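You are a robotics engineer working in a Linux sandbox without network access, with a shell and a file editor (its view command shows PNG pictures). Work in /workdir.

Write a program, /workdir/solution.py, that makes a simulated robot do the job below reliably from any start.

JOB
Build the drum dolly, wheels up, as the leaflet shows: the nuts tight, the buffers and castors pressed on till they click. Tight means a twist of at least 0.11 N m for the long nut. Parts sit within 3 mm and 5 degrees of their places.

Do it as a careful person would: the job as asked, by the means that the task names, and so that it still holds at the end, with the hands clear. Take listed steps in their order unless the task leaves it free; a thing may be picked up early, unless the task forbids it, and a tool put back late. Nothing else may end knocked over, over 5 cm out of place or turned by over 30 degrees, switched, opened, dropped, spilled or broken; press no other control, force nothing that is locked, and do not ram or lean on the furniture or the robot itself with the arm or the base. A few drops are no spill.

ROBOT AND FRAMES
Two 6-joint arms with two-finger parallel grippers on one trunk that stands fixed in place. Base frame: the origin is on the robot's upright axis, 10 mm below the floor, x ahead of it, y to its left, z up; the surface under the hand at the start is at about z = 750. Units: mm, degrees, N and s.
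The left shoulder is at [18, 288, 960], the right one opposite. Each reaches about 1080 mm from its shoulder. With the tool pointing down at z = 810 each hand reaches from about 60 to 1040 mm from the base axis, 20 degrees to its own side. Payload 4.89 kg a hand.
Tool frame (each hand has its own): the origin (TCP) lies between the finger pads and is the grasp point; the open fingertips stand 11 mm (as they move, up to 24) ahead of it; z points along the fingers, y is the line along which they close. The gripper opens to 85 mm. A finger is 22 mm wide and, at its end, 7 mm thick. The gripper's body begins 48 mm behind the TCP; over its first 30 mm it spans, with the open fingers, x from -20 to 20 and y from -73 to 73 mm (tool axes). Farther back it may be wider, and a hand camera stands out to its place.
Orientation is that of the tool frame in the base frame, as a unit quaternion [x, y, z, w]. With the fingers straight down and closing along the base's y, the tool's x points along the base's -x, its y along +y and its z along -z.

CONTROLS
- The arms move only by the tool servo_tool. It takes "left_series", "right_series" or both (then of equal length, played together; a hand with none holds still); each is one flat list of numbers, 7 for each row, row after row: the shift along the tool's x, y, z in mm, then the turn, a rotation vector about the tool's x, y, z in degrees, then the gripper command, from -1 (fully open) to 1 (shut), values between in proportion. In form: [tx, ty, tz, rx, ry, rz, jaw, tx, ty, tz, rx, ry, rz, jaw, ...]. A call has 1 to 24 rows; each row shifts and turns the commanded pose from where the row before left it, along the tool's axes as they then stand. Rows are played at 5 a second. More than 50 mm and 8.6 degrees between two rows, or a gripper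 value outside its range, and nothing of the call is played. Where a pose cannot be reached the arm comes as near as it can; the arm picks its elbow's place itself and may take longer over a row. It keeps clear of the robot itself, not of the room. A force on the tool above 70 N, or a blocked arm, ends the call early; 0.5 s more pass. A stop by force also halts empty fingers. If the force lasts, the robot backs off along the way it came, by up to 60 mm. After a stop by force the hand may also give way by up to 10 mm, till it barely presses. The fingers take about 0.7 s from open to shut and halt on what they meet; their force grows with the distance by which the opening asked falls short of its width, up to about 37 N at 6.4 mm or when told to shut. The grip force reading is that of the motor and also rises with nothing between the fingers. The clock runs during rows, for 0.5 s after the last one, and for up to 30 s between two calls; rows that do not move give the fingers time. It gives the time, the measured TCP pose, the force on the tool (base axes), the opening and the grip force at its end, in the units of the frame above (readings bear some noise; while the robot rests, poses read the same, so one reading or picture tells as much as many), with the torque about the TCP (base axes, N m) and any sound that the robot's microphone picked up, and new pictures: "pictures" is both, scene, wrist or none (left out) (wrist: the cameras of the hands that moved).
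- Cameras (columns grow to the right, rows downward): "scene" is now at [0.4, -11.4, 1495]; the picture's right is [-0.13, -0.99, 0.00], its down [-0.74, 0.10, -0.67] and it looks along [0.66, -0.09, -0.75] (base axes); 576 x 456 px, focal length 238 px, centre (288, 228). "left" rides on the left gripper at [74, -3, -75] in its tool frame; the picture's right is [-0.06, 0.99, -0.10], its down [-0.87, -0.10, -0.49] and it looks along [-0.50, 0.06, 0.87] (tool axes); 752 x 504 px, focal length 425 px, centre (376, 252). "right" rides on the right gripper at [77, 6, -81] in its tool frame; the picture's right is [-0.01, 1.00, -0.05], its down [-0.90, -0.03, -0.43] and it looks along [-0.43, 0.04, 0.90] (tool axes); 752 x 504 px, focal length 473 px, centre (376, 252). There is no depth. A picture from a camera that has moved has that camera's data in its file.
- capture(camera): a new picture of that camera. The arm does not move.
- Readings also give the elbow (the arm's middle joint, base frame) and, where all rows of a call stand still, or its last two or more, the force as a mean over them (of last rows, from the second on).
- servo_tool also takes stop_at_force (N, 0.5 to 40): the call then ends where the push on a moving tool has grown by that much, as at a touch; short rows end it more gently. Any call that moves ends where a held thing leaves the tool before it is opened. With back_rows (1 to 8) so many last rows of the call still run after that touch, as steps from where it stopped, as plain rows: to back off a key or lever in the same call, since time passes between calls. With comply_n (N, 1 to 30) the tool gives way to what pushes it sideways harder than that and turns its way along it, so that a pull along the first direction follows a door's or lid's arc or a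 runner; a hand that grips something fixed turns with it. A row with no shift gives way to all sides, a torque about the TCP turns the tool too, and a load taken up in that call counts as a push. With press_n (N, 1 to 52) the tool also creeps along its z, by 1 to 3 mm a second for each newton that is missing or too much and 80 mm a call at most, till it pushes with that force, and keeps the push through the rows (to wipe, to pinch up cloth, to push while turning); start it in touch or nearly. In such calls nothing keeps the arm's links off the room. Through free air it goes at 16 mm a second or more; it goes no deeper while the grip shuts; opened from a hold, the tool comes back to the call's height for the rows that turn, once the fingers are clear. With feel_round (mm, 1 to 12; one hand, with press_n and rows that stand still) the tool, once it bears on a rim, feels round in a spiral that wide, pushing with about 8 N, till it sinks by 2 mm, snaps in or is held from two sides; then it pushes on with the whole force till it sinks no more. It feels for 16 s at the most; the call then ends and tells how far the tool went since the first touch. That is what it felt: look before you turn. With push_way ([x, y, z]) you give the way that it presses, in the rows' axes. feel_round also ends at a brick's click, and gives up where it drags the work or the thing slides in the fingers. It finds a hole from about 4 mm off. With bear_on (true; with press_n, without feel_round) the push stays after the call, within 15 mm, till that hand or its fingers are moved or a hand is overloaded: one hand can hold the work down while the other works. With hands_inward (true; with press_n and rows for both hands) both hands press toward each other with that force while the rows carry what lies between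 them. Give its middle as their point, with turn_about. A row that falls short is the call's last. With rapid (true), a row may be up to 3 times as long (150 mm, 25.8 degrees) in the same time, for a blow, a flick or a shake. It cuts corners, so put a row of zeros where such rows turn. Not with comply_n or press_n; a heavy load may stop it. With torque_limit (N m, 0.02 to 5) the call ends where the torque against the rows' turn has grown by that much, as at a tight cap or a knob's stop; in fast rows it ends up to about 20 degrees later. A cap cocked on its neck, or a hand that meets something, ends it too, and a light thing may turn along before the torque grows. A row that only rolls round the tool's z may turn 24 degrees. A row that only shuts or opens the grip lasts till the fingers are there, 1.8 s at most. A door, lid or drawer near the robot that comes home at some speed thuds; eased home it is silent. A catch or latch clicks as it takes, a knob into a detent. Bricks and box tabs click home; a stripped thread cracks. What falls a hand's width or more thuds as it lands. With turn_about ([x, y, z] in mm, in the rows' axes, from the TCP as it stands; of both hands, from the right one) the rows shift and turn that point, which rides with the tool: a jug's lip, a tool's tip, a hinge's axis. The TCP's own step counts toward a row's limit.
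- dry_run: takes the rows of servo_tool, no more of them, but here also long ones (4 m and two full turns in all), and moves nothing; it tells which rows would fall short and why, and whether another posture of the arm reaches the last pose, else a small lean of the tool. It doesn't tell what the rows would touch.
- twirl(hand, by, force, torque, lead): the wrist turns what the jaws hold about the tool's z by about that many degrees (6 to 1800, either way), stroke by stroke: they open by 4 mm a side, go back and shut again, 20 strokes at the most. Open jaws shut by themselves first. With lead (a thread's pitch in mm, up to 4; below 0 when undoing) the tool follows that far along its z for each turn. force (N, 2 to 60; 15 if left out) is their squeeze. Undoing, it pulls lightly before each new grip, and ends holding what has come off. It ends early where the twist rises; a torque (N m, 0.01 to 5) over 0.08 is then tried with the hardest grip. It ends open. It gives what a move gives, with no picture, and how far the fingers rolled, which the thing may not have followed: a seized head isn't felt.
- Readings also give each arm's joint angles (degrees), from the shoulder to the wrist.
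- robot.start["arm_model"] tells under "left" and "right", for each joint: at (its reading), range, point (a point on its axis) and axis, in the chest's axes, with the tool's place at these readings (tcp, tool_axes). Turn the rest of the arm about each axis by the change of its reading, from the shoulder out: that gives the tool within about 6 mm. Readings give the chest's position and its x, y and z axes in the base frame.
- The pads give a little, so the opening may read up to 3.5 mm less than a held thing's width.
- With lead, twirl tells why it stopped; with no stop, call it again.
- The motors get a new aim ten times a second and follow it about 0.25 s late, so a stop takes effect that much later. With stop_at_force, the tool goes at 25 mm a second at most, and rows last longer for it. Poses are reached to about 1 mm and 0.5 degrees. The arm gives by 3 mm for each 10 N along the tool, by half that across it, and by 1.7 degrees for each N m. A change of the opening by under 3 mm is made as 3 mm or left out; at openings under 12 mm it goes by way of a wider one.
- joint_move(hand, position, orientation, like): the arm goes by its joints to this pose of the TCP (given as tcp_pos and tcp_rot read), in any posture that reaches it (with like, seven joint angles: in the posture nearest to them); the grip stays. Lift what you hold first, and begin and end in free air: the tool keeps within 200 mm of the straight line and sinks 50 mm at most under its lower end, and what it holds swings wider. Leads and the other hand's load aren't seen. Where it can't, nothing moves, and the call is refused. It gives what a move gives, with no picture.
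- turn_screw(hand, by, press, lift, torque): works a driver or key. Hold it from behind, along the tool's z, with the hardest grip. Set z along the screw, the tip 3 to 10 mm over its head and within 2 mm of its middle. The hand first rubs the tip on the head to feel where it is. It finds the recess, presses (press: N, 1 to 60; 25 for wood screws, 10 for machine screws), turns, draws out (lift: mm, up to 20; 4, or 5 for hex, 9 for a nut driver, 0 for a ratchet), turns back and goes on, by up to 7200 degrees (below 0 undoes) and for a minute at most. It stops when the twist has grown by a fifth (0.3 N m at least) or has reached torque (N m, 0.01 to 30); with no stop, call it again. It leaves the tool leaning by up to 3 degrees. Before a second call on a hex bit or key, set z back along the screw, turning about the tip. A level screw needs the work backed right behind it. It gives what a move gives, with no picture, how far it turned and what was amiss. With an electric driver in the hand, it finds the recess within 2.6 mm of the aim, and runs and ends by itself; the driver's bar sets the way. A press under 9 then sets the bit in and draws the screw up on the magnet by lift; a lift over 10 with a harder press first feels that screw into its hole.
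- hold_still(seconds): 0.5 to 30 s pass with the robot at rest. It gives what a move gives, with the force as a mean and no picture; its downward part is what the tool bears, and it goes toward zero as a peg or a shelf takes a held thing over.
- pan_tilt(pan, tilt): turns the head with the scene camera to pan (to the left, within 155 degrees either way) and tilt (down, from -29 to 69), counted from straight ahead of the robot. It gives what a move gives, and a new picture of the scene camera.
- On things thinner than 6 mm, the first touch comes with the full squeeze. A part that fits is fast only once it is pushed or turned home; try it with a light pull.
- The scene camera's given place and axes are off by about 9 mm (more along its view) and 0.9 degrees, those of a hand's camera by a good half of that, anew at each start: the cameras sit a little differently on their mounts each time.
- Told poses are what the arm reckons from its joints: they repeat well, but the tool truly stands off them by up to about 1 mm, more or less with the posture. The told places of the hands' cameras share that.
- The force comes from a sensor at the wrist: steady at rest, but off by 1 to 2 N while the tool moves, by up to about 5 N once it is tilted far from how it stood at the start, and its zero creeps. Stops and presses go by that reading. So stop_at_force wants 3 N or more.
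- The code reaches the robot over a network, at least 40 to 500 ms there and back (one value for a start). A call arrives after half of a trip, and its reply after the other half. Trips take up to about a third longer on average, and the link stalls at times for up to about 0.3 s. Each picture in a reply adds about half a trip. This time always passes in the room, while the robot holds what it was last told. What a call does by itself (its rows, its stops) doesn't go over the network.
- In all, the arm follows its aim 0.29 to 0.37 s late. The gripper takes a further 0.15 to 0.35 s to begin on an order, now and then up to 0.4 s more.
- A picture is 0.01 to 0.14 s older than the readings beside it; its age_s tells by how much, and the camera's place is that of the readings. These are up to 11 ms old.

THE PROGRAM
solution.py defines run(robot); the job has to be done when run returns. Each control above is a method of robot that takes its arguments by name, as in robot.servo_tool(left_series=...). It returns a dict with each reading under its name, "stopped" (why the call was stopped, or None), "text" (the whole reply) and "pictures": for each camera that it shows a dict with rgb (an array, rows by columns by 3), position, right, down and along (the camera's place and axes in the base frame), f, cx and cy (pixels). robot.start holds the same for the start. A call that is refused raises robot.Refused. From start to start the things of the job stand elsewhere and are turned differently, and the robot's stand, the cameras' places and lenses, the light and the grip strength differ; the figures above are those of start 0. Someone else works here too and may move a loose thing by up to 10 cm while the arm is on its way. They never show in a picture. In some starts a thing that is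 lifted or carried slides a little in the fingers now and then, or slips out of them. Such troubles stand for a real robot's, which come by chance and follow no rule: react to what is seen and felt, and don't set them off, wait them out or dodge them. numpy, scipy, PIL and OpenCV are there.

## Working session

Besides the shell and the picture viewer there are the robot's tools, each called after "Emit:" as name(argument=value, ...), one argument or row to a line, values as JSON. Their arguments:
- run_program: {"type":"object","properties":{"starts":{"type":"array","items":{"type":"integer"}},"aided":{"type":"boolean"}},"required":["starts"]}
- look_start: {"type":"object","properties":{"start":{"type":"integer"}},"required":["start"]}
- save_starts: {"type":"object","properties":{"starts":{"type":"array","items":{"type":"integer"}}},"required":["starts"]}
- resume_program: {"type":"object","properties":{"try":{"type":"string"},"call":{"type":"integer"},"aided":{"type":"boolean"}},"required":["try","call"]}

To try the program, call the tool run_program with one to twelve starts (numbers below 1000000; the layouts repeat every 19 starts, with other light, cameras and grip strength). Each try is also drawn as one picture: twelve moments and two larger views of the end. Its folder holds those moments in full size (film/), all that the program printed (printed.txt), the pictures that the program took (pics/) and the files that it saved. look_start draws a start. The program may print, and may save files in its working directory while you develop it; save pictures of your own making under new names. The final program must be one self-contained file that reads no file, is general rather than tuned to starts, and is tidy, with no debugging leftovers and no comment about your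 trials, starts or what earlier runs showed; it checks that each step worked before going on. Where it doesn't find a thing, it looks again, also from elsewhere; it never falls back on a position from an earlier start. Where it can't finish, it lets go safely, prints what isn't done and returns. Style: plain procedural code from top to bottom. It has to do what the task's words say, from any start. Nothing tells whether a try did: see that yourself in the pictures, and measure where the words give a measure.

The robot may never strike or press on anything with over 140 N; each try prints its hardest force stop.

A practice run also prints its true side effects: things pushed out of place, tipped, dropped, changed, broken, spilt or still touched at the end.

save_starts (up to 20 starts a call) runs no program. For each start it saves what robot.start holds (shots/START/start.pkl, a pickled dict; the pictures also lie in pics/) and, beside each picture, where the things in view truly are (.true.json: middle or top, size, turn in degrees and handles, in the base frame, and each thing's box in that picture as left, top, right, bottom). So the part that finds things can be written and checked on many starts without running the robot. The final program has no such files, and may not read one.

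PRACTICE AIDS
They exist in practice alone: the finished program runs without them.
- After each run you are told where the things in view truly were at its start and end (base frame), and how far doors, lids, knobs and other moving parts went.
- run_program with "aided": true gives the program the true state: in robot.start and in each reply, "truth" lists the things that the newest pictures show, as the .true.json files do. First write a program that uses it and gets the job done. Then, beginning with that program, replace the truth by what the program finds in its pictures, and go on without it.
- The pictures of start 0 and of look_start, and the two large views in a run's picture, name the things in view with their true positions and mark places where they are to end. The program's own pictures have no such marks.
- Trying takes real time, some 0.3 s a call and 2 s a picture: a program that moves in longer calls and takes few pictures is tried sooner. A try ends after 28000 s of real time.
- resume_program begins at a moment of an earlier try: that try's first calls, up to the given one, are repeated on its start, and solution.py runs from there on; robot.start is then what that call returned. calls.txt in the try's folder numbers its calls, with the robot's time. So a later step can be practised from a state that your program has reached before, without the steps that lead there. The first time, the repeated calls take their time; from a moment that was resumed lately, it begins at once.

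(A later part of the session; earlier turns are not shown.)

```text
                                                                                                                                                                                                                                                                                                                                                                                                                                                                                                                                                                                                                                                                                                                                                                                                                                                                                                                                                                                                                                                                                                                                                                                                                                                                                                                                                                                                                                                                                                                                                                                                                                                                                                                                                                                                                                                                                                                                                                                                                                                                                                                                                                                                                                                                                                                                                                                                                           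                                                                                                                                    
#730 t2125 END troubles 0 real 2521

start 15: the program ran to its end; ended at 1857 s after 694 calls; force stops 0; side effects: none; picture: runs/020_start15/film.png
truly, at the start (base frame, mm): dolly pan middle [637.0, -16.0, 771.0], turned -106.0 degrees; dolly leg middle [581.0, 180.0, 752.0], turned -9.0 degrees; thick washer middle [673.0, 360.0, 757.0], turned -65.0 degrees; dolly leg middle [560.0, 234.0, 752.0], turned 175.0 degrees; thick washer middle [685.0, 300.0, 757.0], turned 100.0 degrees; dolly leg middle [559.0, 289.0, 752.0], turned -176.0 degrees; thick washer middle [700.0, 241.0, 757.0], turned -73.0 degrees; dolly leg middle [524.0, 374.0, 752.0], turned 148.0 degrees; thick washer middle [721.0, 183.0, 757.0], turned -81.0 degrees; long nut middle [656.0, -430.0, 748.0], turned -40.0 degrees; swivel castor middle [697.0, -243.0, 753.0], turned 146.0 degrees; round buffer middle [560.0, -418.0, 750.0], turned -143.0 degrees; long nut middle [866.0, 324.0, 748.0], turned 172.0 degrees; swivel castor middle [596.0, -257.0, 753.0], turned -75.0 degrees; round buffer middle [755.0, 346.0, 750.0], turned -56.0 degrees; long nut middle [867.0, 203.0, 748.0], turned 170.0 degrees
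truly, at the end (base frame, mm): dolly pan middle [636.0, -16.0, 771.0], turned -106.0 degrees; dolly leg middle [711.0, 25.0, 781.0], turned 29.0 degrees; thick washer middle [599.0, 50.0, 787.0], turned -65.0 degrees; dolly leg middle [563.0, -58.0, 781.0], turned -151.0 degrees; thick washer middle [571.0, -53.0, 787.0], turned 100.0 degrees; dolly leg middle [595.0, 58.0, 781.0], turned 119.0 degrees; thick washer middle [674.0, -82.0, 787.0], turned -70.0 degrees; dolly leg middle [678.0, -90.0, 781.0], turned -61.0 degrees; thick washer middle [703.0, 21.0, 787.0], turned -82.0 degrees; long nut middle [599.0, 50.0, 803.0], turned 52.0 degrees; swivel castor middle [571.0, 102.0, 811.0], turned 119.0 degrees; round buffer middle [671.0, 107.0, 780.0], turned -70.0 degrees; long nut middle [570.0, -53.0, 803.0], turned -128.0 degrees; swivel castor middle [519.0, -82.0, 811.0], turned -151.0 degrees; round buffer middle [759.0, -51.0, 780.0], turned 18.0 degrees; long nut middle [673.0, -82.0, 803.0], turned -73.0 degrees
                                                                                                                                                                                                                                                                                                                                                                                                                                                                                                                                                                                                                                                                                                                                                                                                                                                                                                                                                                                                                                                                                                                                                                                                                                                                                                                                                                                                          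                                                                                                                                                                                                                                                                                                                                                                                                                                                                                                                                                                                                                                                                                                                                                                                                                                                                                                                                                                                                                                                                                                                                                     
#694 t1857 END troubles 0 real 2263

start 16: the program ran to its end; ended at 2550 s after 934 calls; force stops 0; side effects: none; picture: runs/020_start16/film.png
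truly, at the start (base frame, mm): dolly pan middle [724.0, -37.0, 771.0], turned -86.0 degrees; dolly leg middle [645.0, 138.0, 753.0], turned 3.0 degrees; thick washer middle [743.0, 358.0, 758.0], turned 94.0 degrees; dolly leg middle [638.0, 209.0, 753.0], turned -164.0 degrees; thick washer middle [748.0, 296.0, 758.0], turned 94.0 degrees; dolly leg middle [819.0, 312.0, 753.0], turned 114.0 degrees; thick washer middle [753.0, 234.0, 758.0], turned 94.0 degrees; dolly leg middle [646.0, 319.0, 753.0], turned 10.0 degrees; thick washer middle [757.0, 172.0, 758.0], turned 94.0 degrees; long nut middle [944.0, 241.0, 749.0], turned -24.0 degrees; swivel castor middle [964.0, -314.0, 754.0], turned 146.0 degrees; round buffer middle [750.0, -232.0, 751.0], turned 166.0 degrees; long nut middle [902.0, 370.0, 749.0], turned -172.0 degrees; swivel castor middle [678.0, -473.0, 754.0], turned 115.0 degrees; round buffer middle [776.0, -448.0, 751.0], turned -130.0 degrees; long nut middle [592.0, 367.0, 749.0], turned -155.0 degrees
truly, at the end (base frame, mm): dolly pan middle [724.0, -36.0, 771.0], turned -86.0 degrees; dolly leg middle [787.0, -90.0, 781.0], turned -40.0 degrees; thick washer middle [668.0, 12.0, 787.0], turned 83.0 degrees; dolly leg middle [670.0, -100.0, 781.0], turned -131.0 degrees; thick washer middle [676.0, -93.0, 787.0], turned 84.0 degrees; dolly leg middle [661.0, 18.0, 781.0], turned 140.0 degrees; dolly leg middle [779.0, 27.0, 781.0], turned 49.0 degrees; thick washer middle [772.0, 20.0, 787.0], turned 85.0 degrees; long nut middle [667.0, 12.0, 803.0], turned -86.0 degrees; swivel castor middle [638.0, -137.0, 811.0], turned -130.0 degrees; round buffer middle [714.0, 89.0, 780.0], turned -131.0 degrees; long nut middle [675.0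, -93.0, 803.0], turned -61.0 degrees; swivel castor middle [623.0, 50.0, 811.0], turned 139.0 degrees; round buffer middle [598.0, -46.0, 780.0], turned -64.0 degrees; long nut middle [772.0, 20.0, 803.0], turned -55.0 degrees; swivel castor middle [825.0, -122.0, 811.0], turned -41.0 degrees
                                                                                                                                                                                                                                                                                                                                                                                                                                                                                                                                                                                                                                                                                                                                                                                                                                                                                                                                                                                                                                                                                                                                                                                                                                                                                                                                                                                                                                                                                                                                                                                                                                                                                                                                                                                                                                                                                                                                                                                                                                                                                                                                                                                         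                                                                                                                                                                                                                                                                                                                                                                      
#934 t2550 END troubles 3 real 3024

start 17: the program ran to its end; ended at 2001 s after 722 calls; force stops 0; side effects: none; picture: runs/020_start17/film.png
truly, at the start (base frame, mm): dolly pan middle [637.0, 59.0, 769.0], turned -77.0 degrees; dolly leg middle [565.0, 281.0, 750.0], turned 7.0 degrees; thick washer middle [712.0, 444.0, 755.0], turned -98.0 degrees; dolly leg middle [550.0, 376.0, 750.0], turned -179.0 degrees; thick washer middle [701.0, 387.0, 755.0], turned -109.0 degrees; dolly leg middle [575.0, 506.0, 750.0], turned 177.0 degrees; thick washer middle [686.0, 330.0, 755.0], turned 68.0 degrees; dolly leg middle [583.0, 447.0, 750.0], turned 0.0 degrees; thick washer middle [680.0, 272.0, 755.0], turned 79.0 degrees; long nut middle [745.0, 345.0, 747.0], turned 92.0 degrees; swivel castor middle [892.0, -195.0, 751.0], turned -120.0 degrees; round buffer middle [586.0, -163.0, 748.0], turned 103.0 degrees; long nut middle [812.0, 350.0, 747.0], turned -18.0 degrees; swivel castor middle [656.0, -146.0, 751.0], turned 149.0 degrees; round buffer middle [629.0, -240.0, 748.0], turned 176.0 degrees; long nut middle [487.0, 459.0, 747.0], turned 94.0 degrees
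truly, at the end (base frame, mm): dolly pan middle [636.0, 60.0, 769.0], turned -77.0 degrees; dolly leg middle [708.0, 14.0, 780.0], turned -32.0 degrees; thick washer middle [573.0, 100.0, 785.0], turned -70.0 degrees; dolly leg middle [591.0, -11.0, 780.0], turned -122.0 degrees; thick washer middle [596.0, -3.0, 785.0], turned -81.0 degrees; dolly leg middle [565.0, 105.0, 780.0], turned 147.0 degrees; thick washer middle [676.0, 123.0, 785.0], turned 96.0 degrees; dolly leg middle [682.0, 132.0, 780.0], turned 58.0 degrees; thick washer middle [699.0, 19.0, 785.0], turned 105.0 degrees; long nut middle [595.0, -3.0, 801.0], turned -14.0 degrees; swivel castor middle [750.0, -13.0, 810.0], turned -33.0 degrees; round buffer middle [664.0, -64.0, 778.0], turned 175.0 degrees; long nut middle [572.0, 100.0, 801.0], turned 168.0 degrees; swivel castor middle [565.0, -54.0, 810.0], turned -122.0 degrees; round buffer middle [512.0, 32.0, 778.0], turned -112.0 degrees; long nut middle [699.0, 20.0, 801.0], turned -13.0 degrees
                                                                                                                                                                                                                                                                                                                                                                                                                                                                                                                                                                                                                                                                                                                                                                                                                                                                                                                                                                                                                                                                                                                                                                                                                                                                                                                                                                                                            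                                                                                                                                                                                                                                                                                                                                                                                                                                                                                                                                                                                                                                                                                                                                                                                                                                                                                                                                                                                                                                                                                                                                                   
#722 t2001 END troubles 0 real 2371

start 18: the program ran to its end; ended at 2231 s after 803 calls; force stops 0; side effects: none; picture: runs/020_start18/film.png
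truly, at the start (base frame, mm): dolly pan middle [675.0, -34.0, 777.0], turned -85.0 degrees; dolly leg middle [660.0, 185.0, 760.0], turned -5.0 degrees; thick washer middle [824.0, 371.0, 767.0], turned 85.0 degrees; dolly leg middle [667.0, 266.0, 760.0], turned -178.0 degrees; thick washer middle [820.0, 316.0, 767.0], turned 85.0 degrees; dolly leg middle [668.0, 349.0, 760.0], turned -144.0 degrees; thick washer middle [815.0, 260.0, 767.0], turned 85.0 degrees; dolly leg middle [952.0, 363.0, 760.0], turned -82.0 degrees; thick washer middle [811.0, 205.0, 767.0], turned 85.0 degrees; long nut middle [807.0, 148.0, 757.0], turned -21.0 degrees; swivel castor middle [599.0, -286.0, 761.0], turned -138.0 degrees; round buffer middle [544.0, -420.0, 758.0], turned -74.0 degrees; long nut middle [764.0, 343.0, 757.0], turned -70.0 degrees; swivel castor middle [771.0, -474.0, 761.0], turned -121.0 degrees; round buffer middle [676.0, -415.0, 758.0], turned -178.0 degrees; long nut middle [558.0, 240.0, 757.0], turned 37.0 degrees
truly, at the end (base frame, mm): dolly pan middle [673.0, -35.0, 777.0], turned -85.0 degrees; dolly leg middle [733.0, -85.0, 787.0], turned -40.0 degrees; thick washer middle [620.0, 9.0, 792.0], turned 74.0 degrees; dolly leg middle [623.0, -95.0, 787.0], turned -130.0 degrees; thick washer middle [629.0, -88.0, 792.0], turned 77.0 degrees; dolly leg middle [614.0, 14.0, 787.0], turned 140.0 degrees; thick washer middle [717.0, 18.0, 792.0], turned 75.0 degrees; dolly leg middle [723.0, 24.0, 787.0], turned 50.0 degrees; thick washer middle [726.0, -80.0, 792.0], turned 75.0 degrees; long nut middle [717.0, 17.0, 807.0], turned 159.0 degrees; swivel castor middle [594.0, -130.0, 815.0], turned -130.0 degrees; round buffer middle [663.0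, 81.0, 786.0], turned -12.0 degrees; long nut middle [628.0, -88.0, 807.0], turned -89.0 degrees; swivel castor middle [578.0, 44.0, 815.0], turned 140.0 degrees; round buffer middle [556.0, -45.0, 786.0], turned -64.0 degrees; long nut middle [726.0, -80.0, 807.0], turned -81.0 degrees
                                                                                                                                                                                                                                                                                                                                                                                                                                                                                                                                                                                                                                                                                                                                                                                                                                                                                                                                                                                                                                                                                                                                                                                                                                                                                                                                                                                                                                                                                                                                                                                                                                                                                                                                                                                                                                                                                                                                                                                                                                                                                                                                                                                               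                                                                                                                                                                                                                                                                                                                                                                
#803 t2230 END troubles 1 real 2610

start 6: the program ran to its end; ended at 2453 s after 840 calls; force stops 0; side effects: none; picture: runs/020_start6/film.png
truly, at the start (base frame, mm): dolly pan middle [721.0, -35.0, 773.0], turned -81.0 degrees; dolly leg middle [624.0, 143.0, 754.0], turned 11.0 degrees; thick washer middle [796.0, 322.0, 759.0], turned -102.0 degrees; dolly leg middle [645.0, 209.0, 754.0], turned -12.0 degrees; thick washer middle [805.0, 273.0, 759.0], turned -85.0 degrees; dolly leg middle [703.0, 270.0, 754.0], turned -162.0 degrees; thick washer middle [808.0, 214.0, 759.0], turned -62.0 degrees; dolly leg middle [875.0, 195.0, 754.0], turned -90.0 degrees; thick washer middle [809.0, 163.0, 759.0], turned -79.0 degrees; long nut middle [980.0, 252.0, 750.0], turned -55.0 degrees; swivel castor middle [830.0, -443.0, 755.0], turned 144.0 degrees; round buffer middle [713.0, -345.0, 752.0], turned -87.0 degrees; long nut middle [972.0, 312.0, 750.0], turned -97.0 degrees; swivel castor middle [728.0, -256.0, 755.0], turned 92.0 degrees; round buffer middle [620.0, -408.0, 752.0], turned 94.0 degrees; long nut middle [938.0, 188.0, 750.0], turned -110.0 degrees
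truly, at the end (base frame, mm): dolly pan middle [720.0, -34.0, 773.0], turned -81.0 degrees; dolly leg middle [790.0, -84.0, 784.0], turned -36.0 degrees; thick washer middle [659.0, 10.0, 789.0], turned -118.0 degrees; dolly leg middle [770.0, 34.0, 784.0], turned 54.0 degrees; thick washer middle [676.0, -96.0, 789.0], turned -91.0 degrees; dolly leg middle [670.0, -104.0, 784.0], turned -126.0 degrees; thick washer middle [764.0, 27.0, 789.0], turned -72.0 degrees; dolly leg middle [651.0, 15.0, 784.0], turned 144.0 degrees; thick washer middle [782.0, -79.0, 789.0], turned -83.0 degrees; long nut middle [675.0, -96.0, 806.0], turned 33.0 degrees; swivel castor middle [831.0, -113.0, 814.0], turned -36.0 degrees; round buffer middle [699.0, 93.0, 782.0], turned -18.0 degrees; long nut middle [658.0, 10.0, 806.0], turned 3.0 degrees; swivel castor middle [610.0, 45.0, 814.0], turned 144.0 degrees; round buffer middle [847.0, -14.0, 782.0], turned 163.0 degrees; long nut middle [781.0, -79.0, 806.0], turned 37.0 degrees
                                                                                                                                                                                                                                                                                                                                                                                                                                                                                                                                                                                                                                                                                                                                                                                                                                                                                                                                                                                                                                                                                                                                                                                                                                                                                                                                                                                                              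                                                                                                                                                                                                                                                                                                                                                                                                                                                                                                                                                                                                                                                                                                                                                                                                                                                                                                                                                                                                                                                                                                                                                 
#840 t2453 END troubles 1 real 3148

start 8: the program ran to its end; ended at 2148 s after 759 calls; force stops 0; side effects: none; picture: runs/020_start8/film.png
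truly, at the start (base frame, mm): dolly pan middle [712.0, 12.0, 772.0], turned -89.0 degrees; dolly leg middle [633.0, 186.0, 753.0], turned 13.0 degrees; thick washer middle [827.0, 361.0, 759.0], turned -99.0 degrees; dolly leg middle [675.0, 255.0, 753.0], turned 4.0 degrees; thick washer middle [823.0, 307.0, 759.0], turned 88.0 degrees; dolly leg middle [672.0, 343.0, 753.0], turned 121.0 degrees; thick washer middle [810.0, 251.0, 759.0], turned 85.0 degrees; dolly leg middle [880.0, 455.0, 753.0], turned 150.0 degrees; thick washer middle [800.0, 202.0, 759.0], turned -82.0 degrees; long nut middle [631.0, -398.0, 749.0], turned -88.0 degrees; swivel castor middle [565.0, -394.0, 754.0], turned 128.0 degrees; round buffer middle [1038.0, 285.0, 751.0], turned -77.0 degrees; long nut middle [713.0, 415.0, 749.0], turned -172.0 degrees; swivel castor middle [659.0, -184.0, 754.0], turned -98.0 degrees; round buffer middle [672.0, -302.0, 751.0], turned -16.0 degrees; long nut middle [995.0, 230.0, 749.0], turned 24.0 degrees
truly, at the end (base frame, mm): dolly pan middle [711.0, 12.0, 772.0], turned -89.0 degrees; dolly leg middle [772.0, -47.0, 782.0], turned -44.0 degrees; thick washer middle [657.0, 64.0, 788.0], turned -83.0 degrees; dolly leg middle [771.0, 72.0, 782.0], turned 46.0 degrees; thick washer middle [659.0, -42.0, 788.0], turned 108.0 degrees; dolly leg middle [653.0, -48.0, 782.0], turned -134.0 degrees; thick washer middle [764.0, 66.0, 788.0], turned 101.0 degrees; dolly leg middle [651.0, 70.0, 782.0], turned 136.0 degrees; long nut middle [763.0, 66.0, 804.0], turned 166.0 degrees; swivel castor middle [806.0, 108.0, 812.0], turned 46.0 degrees; round buffer middle [584.0, 10.0, 781.0], turned -74.0 degrees; long nut middle [659.0, -42.0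, 804.0], turned 17.0 degrees; swivel castor middle [618.0, -84.0, 812.0], turned -134.0 degrees; round buffer middle [838.0, 14.0, 781.0], turned 46.0 degrees; long nut middle [657.0, 64.0, 804.0], turned 10.0 degrees; swivel castor middle [809.0, -82.0, 812.0], turned -44.0 degrees
                                                                                                                                                                                                                                                                                                                                                                                                                                                                                                                                                                                                                                                                                                                                                                                                                                                                                                                                                                                                                                                                                                                                                                                                                                                                                                                                                                                                                                                                                                                                                                                                                                                                                                                                                                                                                                                                                                                                                                                                                                                                                                                                                                                                   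                                                                                                                                                                                                                                                                                                                                                            
#759 t2148 END troubles 1 real 2559

start 10: the program ran to its end; ended at 1855 s after 707 calls; force stops 0; side effects: none; picture: runs/020_start10/film.png
truly, at the start (base frame, mm): dolly pan middle [584.0, 77.0, 775.0], turned -83.0 degrees; dolly leg middle [511.0, 255.0, 756.0], turned 18.0 degrees; thick washer middle [600.0, 472.0, 762.0], turned 93.0 degrees; dolly leg middle [421.0, 336.0, 756.0], turned -83.0 degrees; thick washer middle [610.0, 410.0, 762.0], turned -91.0 degrees; dolly leg middle [735.0, 452.0, 756.0], turned -20.0 degrees; thick washer middle [616.0, 347.0, 762.0], turned -86.0 degrees; dolly leg middle [449.0, 460.0, 756.0], turned 172.0 degrees; thick washer middle [621.0, 285.0, 762.0], turned 97.0 degrees; long nut middle [683.0, 361.0, 753.0], turned 158.0 degrees; swivel castor middle [873.0, -169.0, 757.0], turned -64.0 degrees; round buffer middle [523.0, -239.0, 754.0], turned -28.0 degrees; long nut middle [544.0, 467.0, 753.0], turned -137.0 degrees; swivel castor middle [676.0, -307.0, 757.0], turned 164.0 degrees; round buffer middle [501.0, -352.0, 754.0], turned -153.0 degrees; long nut middle [789.0, 373.0, 753.0], turned 48.0 degrees
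truly, at the end (base frame, mm): dolly pan middle [583.0, 78.0, 775.0], turned -83.0 degrees; dolly leg middle [636.0, 145.0, 786.0], turned 52.0 degrees; thick washer middle [524.0, 124.0, 791.0], turned 83.0 degrees; dolly leg middle [651.0, 25.0, 786.0], turned -38.0 degrees; thick washer middle [537.0, 18.0, 791.0], turned -100.0 degrees; dolly leg middle [516.0, 130.0, 786.0], turned 142.0 degrees; thick washer middle [631.0, 138.0, 791.0], turned -92.0 degrees; dolly leg middle [532.0, 11.0, 786.0], turned -128.0 degrees; thick washer middle [644.0, 31.0, 791.0], turned 91.0 degrees; long nut middle [537.0, 18.0, 808.0], turned -87.0 degrees; swivel castor middle [691.0, -6.0, 816.0], turned -38.0 degrees; round buffer middle [568.0, 205.0, 784.0], turned 38.0 degrees; long nut middle [643.0, 31.0, 808.0], turned -44.0 degrees; swivel castor middle [501.0, -29.0, 816.0], turned -127.0 degrees; round buffer middle [599.0, -49.0, 784.0], turned -83.0 degrees; long nut middle [630.0, 137.0, 808.0], turned -88.0 degrees
                                                                                                                                                                                                                                                                                                                                                                                                                                                                                                                                                                                                                                                                                                                                                                                                                                                                                                                                                                                                                                                                                                                                                                                                                                                                                                                                                                                                               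                                                                                                                                                                                                                                                                                                                                                                                                                                                                                                                                                                                                                                                                                                                                                                                                                                                                                                                                                                                                                                                                                                                                                
#707 t1855 END troubles 0 real 2296

start 11: the program ran to its end; ended at 1920 s after 701 calls; force stops 0; side effects: none; picture: runs/020_start11/film.png
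truly, at the start (base frame, mm): dolly pan middle [685.0, 8.0, 772.0], turned -81.0 degrees; dolly leg middle [621.0, 196.0, 753.0], turned 171.0 degrees; thick washer middle [766.0, 374.0, 760.0], turned -95.0 degrees; dolly leg middle [652.0, 256.0, 753.0], turned 179.0 degrees; thick washer middle [764.0, 315.0, 760.0], turned -71.0 degrees; dolly leg middle [657.0, 317.0, 753.0], turned -16.0 degrees; thick washer middle [756.0, 258.0, 760.0], turned 61.0 degrees; dolly leg middle [591.0, 387.0, 753.0], turned 25.0 degrees; thick washer middle [756.0, 210.0, 760.0], turned 110.0 degrees; long nut middle [685.0, 388.0, 749.0], turned 76.0 degrees; swivel castor middle [739.0, -213.0, 754.0], turned -49.0 degrees; round buffer middle [819.0, 216.0, 751.0], turned 55.0 degrees; long nut middle [859.0, 312.0, 749.0], turned 10.0 degrees; swivel castor middle [915.0, -326.0, 754.0], turned -128.0 degrees; round buffer middle [562.0, -194.0, 751.0], turned -161.0 degrees; long nut middle [623.0, -397.0, 749.0], turned -169.0 degrees
truly, at the end (base frame, mm): dolly pan middle [685.0, 8.0, 772.0], turned -82.0 degrees; dolly leg middle [634.0, -62.0, 783.0], turned -126.0 degrees; dolly leg middle [616.0, 60.0, 783.0], turned 143.0 degrees; dolly leg middle [737.0, 78.0, 783.0], turned 54.0 degrees; thick washer middle [731.0, 70.0, 788.0], turned 62.0 degrees; dolly leg middle [755.0, -44.0, 783.0], turned -37.0 degrees; thick washer middle [746.0, -37.0, 788.0], turned 107.0 degrees; long nut middle [731.0, 70.0, 805.0], turned 86.0 degrees; swivel castor middle [603.0, -103.0, 813.0], turned -127.0 degrees; round buffer middle [704.0, -121.0, 781.0], turned 97.0 degrees; long nut middle [639.0, -53.0, 805.0], turned -63.0 degrees; swivel castor middle [575.0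, 90.0, 813.0], turned 144.0 degrees; round buffer middle [814.0, 27.0, 781.0], turned -91.0 degrees; long nut middle [623.0, 54.0, 805.0], turned -92.0 degrees; swivel castor middle [768.0, 119.0, 813.0], turned 54.0 degrees; round buffer middle [556.0, -11.0, 781.0], turned 53.0 degrees
                                                                                                                                                                                                                                                                                                                                                                                                                                                                                                                                                                                                                                                                                                                                                                                                                                                                                                                                                                                                                                                                                                                                                                                                                                                                                                                                                                                                                                                                                                                                                                                                                                                                                                                                                                                                                                                                                                                                                                                                                                                                                                                                                                                              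                                                                                                                                                                                                                                                                                                                                                                 
#701 t1920 END troubles 0 real 2386

start 12: the program ran to its end; ended at 4072 s after 1371 calls; force stops 0; side effects: none; picture: runs/020_start12/film.png
truly, at the start (base frame, mm): dolly pan middle [740.0, 59.0, 777.0], turned -110.0 degrees; dolly leg middle [622.0, 397.0, 759.0], turned 76.0 degrees; dolly leg middle [681.0, 244.0, 759.0], turned -170.0 degrees; thick washer middle [814.0, 356.0, 766.0], turned -92.0 degrees; dolly leg middle [714.0, 348.0, 759.0], turned 14.0 degrees; thick washer middle [816.0, 299.0, 766.0], turned 90.0 degrees; dolly leg middle [721.0, 417.0, 759.0], turned -12.0 degrees; thick washer middle [807.0, 245.0, 766.0], turned -101.0 degrees; long nut middle [598.0, -268.0, 755.0], turned -75.0 degrees; swivel castor middle [912.0, -238.0, 760.0], turned 29.0 degrees; round buffer middle [974.0, 282.0, 757.0], turned 137.0 degrees; long nut middle [638.0, -178.0, 755.0], turned 90.0 degrees; swivel castor middle [898.0, -314.0, 760.0], turned -117.0 degrees; round buffer middle [872.0, 195.0, 757.0], turned 54.0 degrees; long nut middle [747.0, -266.0, 755.0], turned 64.0 degrees; swivel castor middle [742.0, -180.0, 760.0], turned -124.0 degrees
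truly, at the end (base frame, mm): dolly pan middle [741.0, 60.0, 777.0], turned -110.0 degrees; dolly leg middle [817.0, 95.0, 787.0], turned 25.0 degrees; thick washer middle [709.0, 126.0, 793.0], turned -89.0 degrees; dolly leg middle [666.0, 25.0, 787.0], turned -155.0 degrees; thick washer middle [673.0, 29.0, 793.0], turned -99.0 degrees; dolly leg middle [776.0, -16.0, 787.0], turned -65.0 degrees; thick washer middle [808.0, 91.0, 793.0], turned 84.0 degrees; dolly leg middle [706.0, 134.0, 787.0], turned 115.0 degrees; thick washer middle [772.0, -7.0, 793.0], turned -109.0 degrees; long nut middle [710.0, 127.0, 809.0], turned 177.0 degrees; swivel castor middle [861.0, 116.0, 817.0], turned 26.0 degrees; round buffer middle [784.0, 177.0, 786.0], turned 145.0 degrees; long nut middle [808.0, 91.0, 809.0], turned 176.0 degrees; swivel castor middle [685.0, 179.0, 817.0], turned 115.0 degrees; round buffer middle [698.0, -58.0, 786.0], turned 34.0 degrees; long nut middle [772.0, -7.0, 809.0], turned -156.0 degrees
                                                                                                                                                                                                                                                                                                                                                                                                                                                                                                                                                                                                                                                                                                                                                                                                                                                                                                                                                                                                                                                                                                                                                                                                                                                                                                                                                                                                              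                                                                                                                                                                                                                                                                                                                                                                                                                                                                                                                                                                                                                                                                                                                                                                                                                                                                                                                                                                                                                                                                                                                                                
#1371 t4071 END troubles 8 real 4896
```

```bash
cd /workdir; for d in runs/020_*; do echo "== $d"; grep -h "TROUBLE\|END\|Error\|NUDGE\|NONE\|LOW ROUTE\|dolly is\|Not done\|thud" $d/printed.txt | cut -c1-230; done
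```

```text
== runs/020_start10
#315 t874 LOW ROUTE FAILED
The dolly is built.
#707 t1855 END troubles 0 real 2296
== runs/020_start11
The dolly is built.
#701 t1920 END troubles 0 real 2386
== runs/020_start12
#481 t1474 !!! TROUBLE a buffer is no longer where it was last fit 0.04 ['mount_one', 'advance', 'inspect']
#634 t1802 !!! TROUBLE a castor does not sit where it should last fit 0.13 ['mount_one', 'advance', 'fasten', 'check_seat']
      [739 servo_tool t=2127.6] {'heard': 'thud'}
#744 t2133 !!! TROUBLE a castor does not sit where it should last fit 0.12 ['mount_one', 'advance', 'fasten', 'check_seat']
#983 t2804 !!! TROUBLE a castor is nowhere to be seen last fit 0.56 ['mount_one', 'next_part']
#1080 t3101 !!! TROUBLE a castor is nowhere to be seen last fit 0.11 ['mount_one', 'next_part']
#1176 t3414 !!! TROUBLE a castor is nowhere to be seen last fit 0.13 ['mount_one', 'next_part']
#1272 t3745 !!! TROUBLE a castor is nowhere to be seen last fit 0.14 ['mount_one', 'next_part']
#1371 t4071 !!! TROUBLE a castor is nowhere to be seen last fit 0.16 ['mount_one', 'next_part']
#1371 t4071 END troubles 8 real 4896
== runs/020_start14
#666 t1999 LOW ROUTE FAILED
The dolly is built.
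#730 t2125 END troubles 0 real 2521
== runs/020_start15
#400 t1292 LOW ROUTE FAILED
The dolly is built.
#694 t1857 END troubles 0 real 2263
== runs/020_start16
#350 t1248 !!! TROUBLE a nut is no longer where it was last fit 0.14 ['mount_one', 'advance', 'pick', 'aim_again']
#497 t1715 !!! TROUBLE the right hand was stopped: stopped in row 8 (right hand): the held thing left the tool; the commanded pose is now the measured one last fit 0.83 ['mount_one', 'advance', 'thread_on', 'travel', 'go', 'move']
#769 t2234 !!! TROUBLE a castor cannot be made out in the jaws last fit 0.23 ['mount_one', 'advance', 'thread_on', 'measure_load']
The dolly is built.
#934 t2550 END troubles 3 real 3024
== runs/020_start17
#344 t1112 LOW ROUTE FAILED
The dolly is built.
#722 t2001 END troubles 0 real 2371
== runs/020_start18
#372 t1225 LOW ROUTE FAILED
#523 t1652 !!! TROUBLE the right hand was stopped: stopped in row 8 (right hand): the held thing left the tool; the commanded pose is now the measured one last fit 0.85 ['mount_one', 'advance', 'thread_on', 'travel', 'go', 'move']
The dolly is built.
#803 t2230 END troubles 1 real 2610
== runs/020_start2
#88 t210 !!! TROUBLE a leg is no longer where it was last fit 0.06 ['mount_one', 'advance', 'pick', 'aim_again']
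#326 t712 !!! TROUBLE the right hand was stopped: stopped in row 6 (right hand): the held thing left the tool; the commanded pose is now the measured one last fit 0.73 ['mount_one', 'advance', 'thread_on', 'travel', 'go', 'move']
#638 t1881 !!! TROUBLE the right hand was stopped: stopped in row 4 (right hand): the held thing left the tool; the commanded pose is now the measured one last fit 0.44 ['mount_one', 'advance', 'thread_on', 'move']
#803 t2222 LOW ROUTE FAILED
#892 t2401 LOW ROUTE FAILED
#893 t2403 !!! TROUBLE the right hand was stopped: stopped in row 4 (right hand): the held thing left the tool; the commanded pose is now the measured one last fit 0.62 ['mount_one', 'advance', 'thread_on', 'travel', 'go', 'move']
The dolly is built.
#1011 t2620 END troubles 4 real 3218
== runs/020_start3
#82 t189 !!! TROUBLE a leg is no longer where it was last fit 0.07 ['mount_one', 'advance', 'pick', 'aim_again']
#725 t2260 LOW ROUTE FAILED
#725 t2260 !!! TROUBLE there is no clear way for the right hand last fit 0.71 ['mount_one', 'advance', 'thread_on', 'travel', 'go']
#800 t2412 LOW ROUTE FAILED
The dolly is built.
#838 t2487 END troubles 2 real 2945
== runs/020_start6
#588 t1886 !!! TROUBLE a castor does not sit where it should last fit 0.15 ['mount_one', 'advance', 'fasten', 'check_seat']
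The dolly is built.
#840 t2453 END troubles 1 real 3148
== runs/020_start8
#350 t1192 !!! TROUBLE a nut is no longer where it was last fit 0.06 ['mount_one', 'advance', 'pick', 'aim_again']
#540 t1719 LOW ROUTE FAILED
#646 t1921 LOW ROUTE FAILED
The dolly is built.
#759 t2148 END troubles 1 real 2559
```

```bash
cd /workdir && cat > dev/lg.sh <<'EOF'
#!/bin/bash
# lg.sh rundir from to
awk -v a=$2 -v b=$3 '{ if (match($0,/^#[0-9]+/)) n=substr($0,2,RLENGTH-1)+0; else if (match($0,/^ +\[[0-9]+/)) {s=$1; n=substr(s,2)+0}; if (n>=a && n<=b) print substr($0,1,260) }' /workdir/runs/$1/printed.txt | grep -v '^ *$'
EOF
chmod +x dev/lg.sh; dev/lg.sh 020_start12 608 634; echo; dev/lg.sh 020_start12 690 745
```

```text
#608 t1724    refit True 0.79 0.79 2 pan [740.9  59.8 777.4] yaw -19.6 tilt 0.0 TRUE d=[-0.1 -0.2  0.4] dz=[0.8 0. ] yaw -110.0 tilt 0
#608 t1724 seated 0.72 [0.  1.  0.1] buffer [623.5 102.7 785.8] yaw 10.2 tilt 0.0 TRUE ?
#608 t1724 === DONE buffer 2 real 2096
A buffer is on.
#613 t1734    refit True 0.61 0.61 2 castor [ 742.8 -179.6  759.7] yaw -123.2 tilt 93.8 TRUE d=[ 0.8  0.4 -0.3] dz=[ 3.2 -1. ] yaw -124.0 tilt 94
#613 t1734    refit True 0.77 0.77 2 block [ 821.8 -276.8  759.9] yaw 85.2 tilt 0.0 
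#613 t1734 inspect castor [ 742.8 -179.6  759.7] yaw -123.2 tilt 93.8 TRUE d=[ 0.8  0.4 -0.3] dz=[ 3.2 -1. ] yaw -124.0 tilt 94
#613 t1734 plan right seat 2 yaw 0 cost 13.4 lean 45 width 40.8 [54.8 54.8] point in tool [ 4.  -0.  15.9]
#615 t1739    refit True 0.38 0.38 1 castor [ 742.5 -180.   759.7] yaw -123.3 tilt 93.8 TRUE d=[ 0.5 -0.  -0.3] dz=[ 3.2 -1. ] yaw -124.0 tilt 94
#618 t1745 grip [ 719.6 -167.7  773.2] F[-0.5  1.1  1.7] w40.8 wanted [ 719.7 -168.4  772.6] 40.8
#621 t1752 load w40.8 moved [-0.  -0.1  0.2] turn [0.  3.3 0.1] steady 0.29 slid 0.52 by 0.2 castor [622.4   3.7 858.4] yaw -154.7 tilt 3.1 TRUE d=[-0.6  1.7 -0.6] dz=[-0.3 -0.8] yaw -155.0 tilt 1
#621 t1752    refit True 0.73 0.73 1 pan [740.8  60.3 777.4] yaw -19.6 tilt 0.0 TRUE d=[-0.2  0.3  0.4] dz=[0.8 0. ] yaw -110.0 tilt 0
#621 t1752    refit True 0.56 0.56 1 leg [666.4  25.5 787.6] yaw -155.0 tilt 0.0 TRUE d=[0.4 0.5 0.6] dz=[ 0.3 -0.2] yaw -155.0 tilt 0
#622 t1755 settle [625.5  -8.9 865.3] F[-0.9 -1.   0.6] w40.8 off [-0.1 -0.1 -0.5] [-0.   0.   0.4]
#623 t1759 push 7 3.6s {} [625.6  -8.5 862.2] F[-1.7 -1.   4.3] w40.8
#624 t1763 push 7 3.2s {} [625.6  -8.5 862.2] F[-1.8 -1.   4.1] w40.8
      [625 servo_tool t=1780.3] {'the right tool went since the first touch': [1.9, -1.0, -1.2]}
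#625 t1780 push 7 3.2s {'feel_round': 3} [627.4  -9.7 861.2] F[-3.4  1.2  7.4] w40.8
#626 t1784 push 7 3.1s {} [627.9 -10.2 861.4] F[-1.9 -0.9  4.1] w40.8
      [627 servo_tool t=1792.3] {'stopped': 'stopped in row 16 (right hand): it sank and bears again, or is held from two sides; the commanded pose is now ', 'the right tool went since the first touch': [2.1, 0.4, -18.0]}
#627 t1792 push 7 3.1s {'feel_round': 3} [630.2 -10.  843.4] F[-1.4 -1.1  1.9] w40.8
#628 t1794 push 7 1.2s {} [630.2 -10.2 843.3] F[-2.9 -1.9  6.1] w40.8
#634 t1802    refit True 0.56 0.56 2 pan [741.7  60.3 777.4] yaw -19.7 tilt 0.0 TRUE d=[0.7 0.3 0.4] dz=[0.8 0. ] yaw -110.0 tilt 0
#634 t1802    refit True 0.71 0.71 2 leg [667.3  26.  787.6] yaw -155.3 tilt 0.0 TRUE d=[1.3 1.  0.6] dz=[ 0.3 -0.2] yaw -155.0 tilt 0
#634 t1802 !!! TROUBLE a castor does not sit where it should last fit 0.13 ['mount_one', 'advance', 'fasten', 'check_seat']
Setback: a castor does not sit where it should

#703 t1987 stock {'leg': 0, 'washer': 0, 'nut': 0, 'buffer': 0, 'castor': 0} [('strip', np.float64(0.76)), ('block', np.float64(0.66))]
     castor [ 913. -237.  761.] 0.53 | castor [ 900. -314.  761.] 0.55 | castor [ 861. -380.  761.] 0.54 | castor [631. -46. 780.] 0.44 ASKEW
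#707 t2017    refit True 0.55 0.55 2 castor [630.9 -45.3 781.5] yaw 158.4 tilt 130.4 TRUE ?
#707 t2017    refit True 0.55 0.55 2 pan [741.6  60.7 777.4] yaw -19.2 tilt 0.0 TRUE d=[0.6 0.7 0.4] dz=[0.8 0. ] yaw -110.0 tilt 0
#707 t2017 inspect castor [630.9 -45.3 781.5] yaw 158.4 tilt 130.4 TRUE ?
#707 t2017 plan right seat None yaw None cost 18.2 lean 30 width 40.8 [54.8 54.8] point in tool [-4.  -0.  15.9]
#709 t2042    refit True 0.58 0.58 1 castor [630.6 -45.2 781.5] yaw 158.3 tilt 130.4 TRUE d=[0.6 0.8 1.5] dz=[ 12.5 -11.3] yaw 159.0 tilt 129
#712 t2048 grip [621.1 -63.4 781.4] F[-1.4 -0.2  2.1] w40.8 wanted [621.5 -63.3 781.4] 40.8
      [715 servo_tool t=2058.0] {'stopped': 'stopped in row 9 (right hand): the force on the tool changed by as much as was asked; the commanded pose now l'}
#721 t2066    refit True 0.64 0.64 2 castor [ 632.3 -132.   759.4] yaw 90.1 tilt 94.1 TRUE d=[ 1.3  1.  -0.6] dz=[ 1.8 -1.2] yaw 91.0 tilt 94
#721 t2066 inspect castor [ 632.3 -132.   759.4] yaw 90.1 tilt 94.1 TRUE d=[ 1.3  1.  -0.6] dz=[ 1.8 -1.2] yaw 91.0 tilt 94
#721 t2066 plan right seat 2 yaw 0 cost 14.5 lean 45 width 40.8 [54.8 54.8] point in tool [ 4.   0.  15.9]
#723 t2070    refit True 0.37 0.37 1 castor [ 632.2 -132.1  759.4] yaw 90.1 tilt 94.1 TRUE d=[ 1.2  0.9 -0.6] dz=[ 1.8 -1.2] yaw 91.0 tilt 94
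#726 t2076 grip [ 607.3 -129.   772.6] F[-1.2  0.6  2.4] w40.8 wanted [ 606.8 -129.4  772.3] 40.8
#730 t2085 load w40.8 moved [-0.   0.1  0.2] turn [-0.1  4.1  0.2] steady 0.26 slid 0.50 by 0.2 castor [624.3   5.4 859.1] yaw -155.1 tilt 4.0 TRUE d=[ 0.3 -0.6  0.1] dz=[-0.6 -0.1] yaw -155.0 tilt 1
#730 t2085    refit True 0.50 0.50 1 pan [741.9  60.6 777.4] yaw -19.2 tilt 0.0 TRUE d=[0.9 0.6 0.4] dz=[0.8 0. ] yaw -110.0 tilt 0
#730 t2085    refit True 0.55 0.57 1 leg [667.1  26.2 787.6] yaw -155.2 tilt 0.0 TRUE d=[1.1 1.2 0.6] dz=[ 0.3 -0.2] yaw -155.0 tilt 0
#731 t2088 settle [614.9  16.4 864.8] F[0.1 1.6 0.2] w40.8 off [ 0.  -0.2 -0.1] [0.3 0.2 0.3]
#732 t2092 push 7 3.6s {} [615.3  16.6 861.5] F[-1.1  0.1  7.5] w40.8
#733 t2096 push 7 3.2s {} [615.3  16.6 861.5] F[-1.4  0.2  7.3] w40.8
      [734 servo_tool t=2113.2] {'the right tool went since the first touch': [1.0, 2.5, -6.6]}
#734 t2113 push 7 3.2s {'feel_round': 3} [616.2  19.5 855. ] F[-0.4  4.3  1.7] w40.8
#735 t2116 push 7 2.4s {} [615.3  19.8 849.7] F[-0.4  5.   6.3] w40.8
#736 t2119 push 7 1.8s {} [615.4  19.8 849.7] F[-0.5  4.9  6.3] w40.8
      [737 servo_tool t=2123.2] {'stopped': 'stopped in row 9 (right hand): it sank and bears again, or is held from two sides; the commanded pose is now t', 'the right tool went since the first touch': [-1.3, 3.1, -7.8]}
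#737 t2123 push 7 1.8s {'feel_round': 3} [614.1  22.9 841.9] F[-0.2  0.7  2.1] w40.8
#738 t2125 push 7 1.2s {} [614.   23.1 841.8] F[-1.   0.1  5.8] w40.8
      [739 servo_tool t=2127.6] {'heard': 'thud'}
#744 t2133    refit True 0.54 0.54 2 pan [741.2  61.2 777.4] yaw -18.8 tilt 0.0 TRUE d=[0.2 1.2 0.4] dz=[0.8 0. ] yaw -110.0 tilt 0
#744 t2133    refit True 0.75 0.75 2 leg [667.5  26.4 787.6] yaw -155.2 tilt 0.0 TRUE d=[1.5 1.4 0.6] dz=[ 0.3 -0.2] yaw -155.0 tilt 0
#744 t2133 !!! TROUBLE a castor does not sit where it should last fit 0.12 ['mount_one', 'advance', 'fasten', 'check_seat']
Setback: a castor does not sit where it should
```

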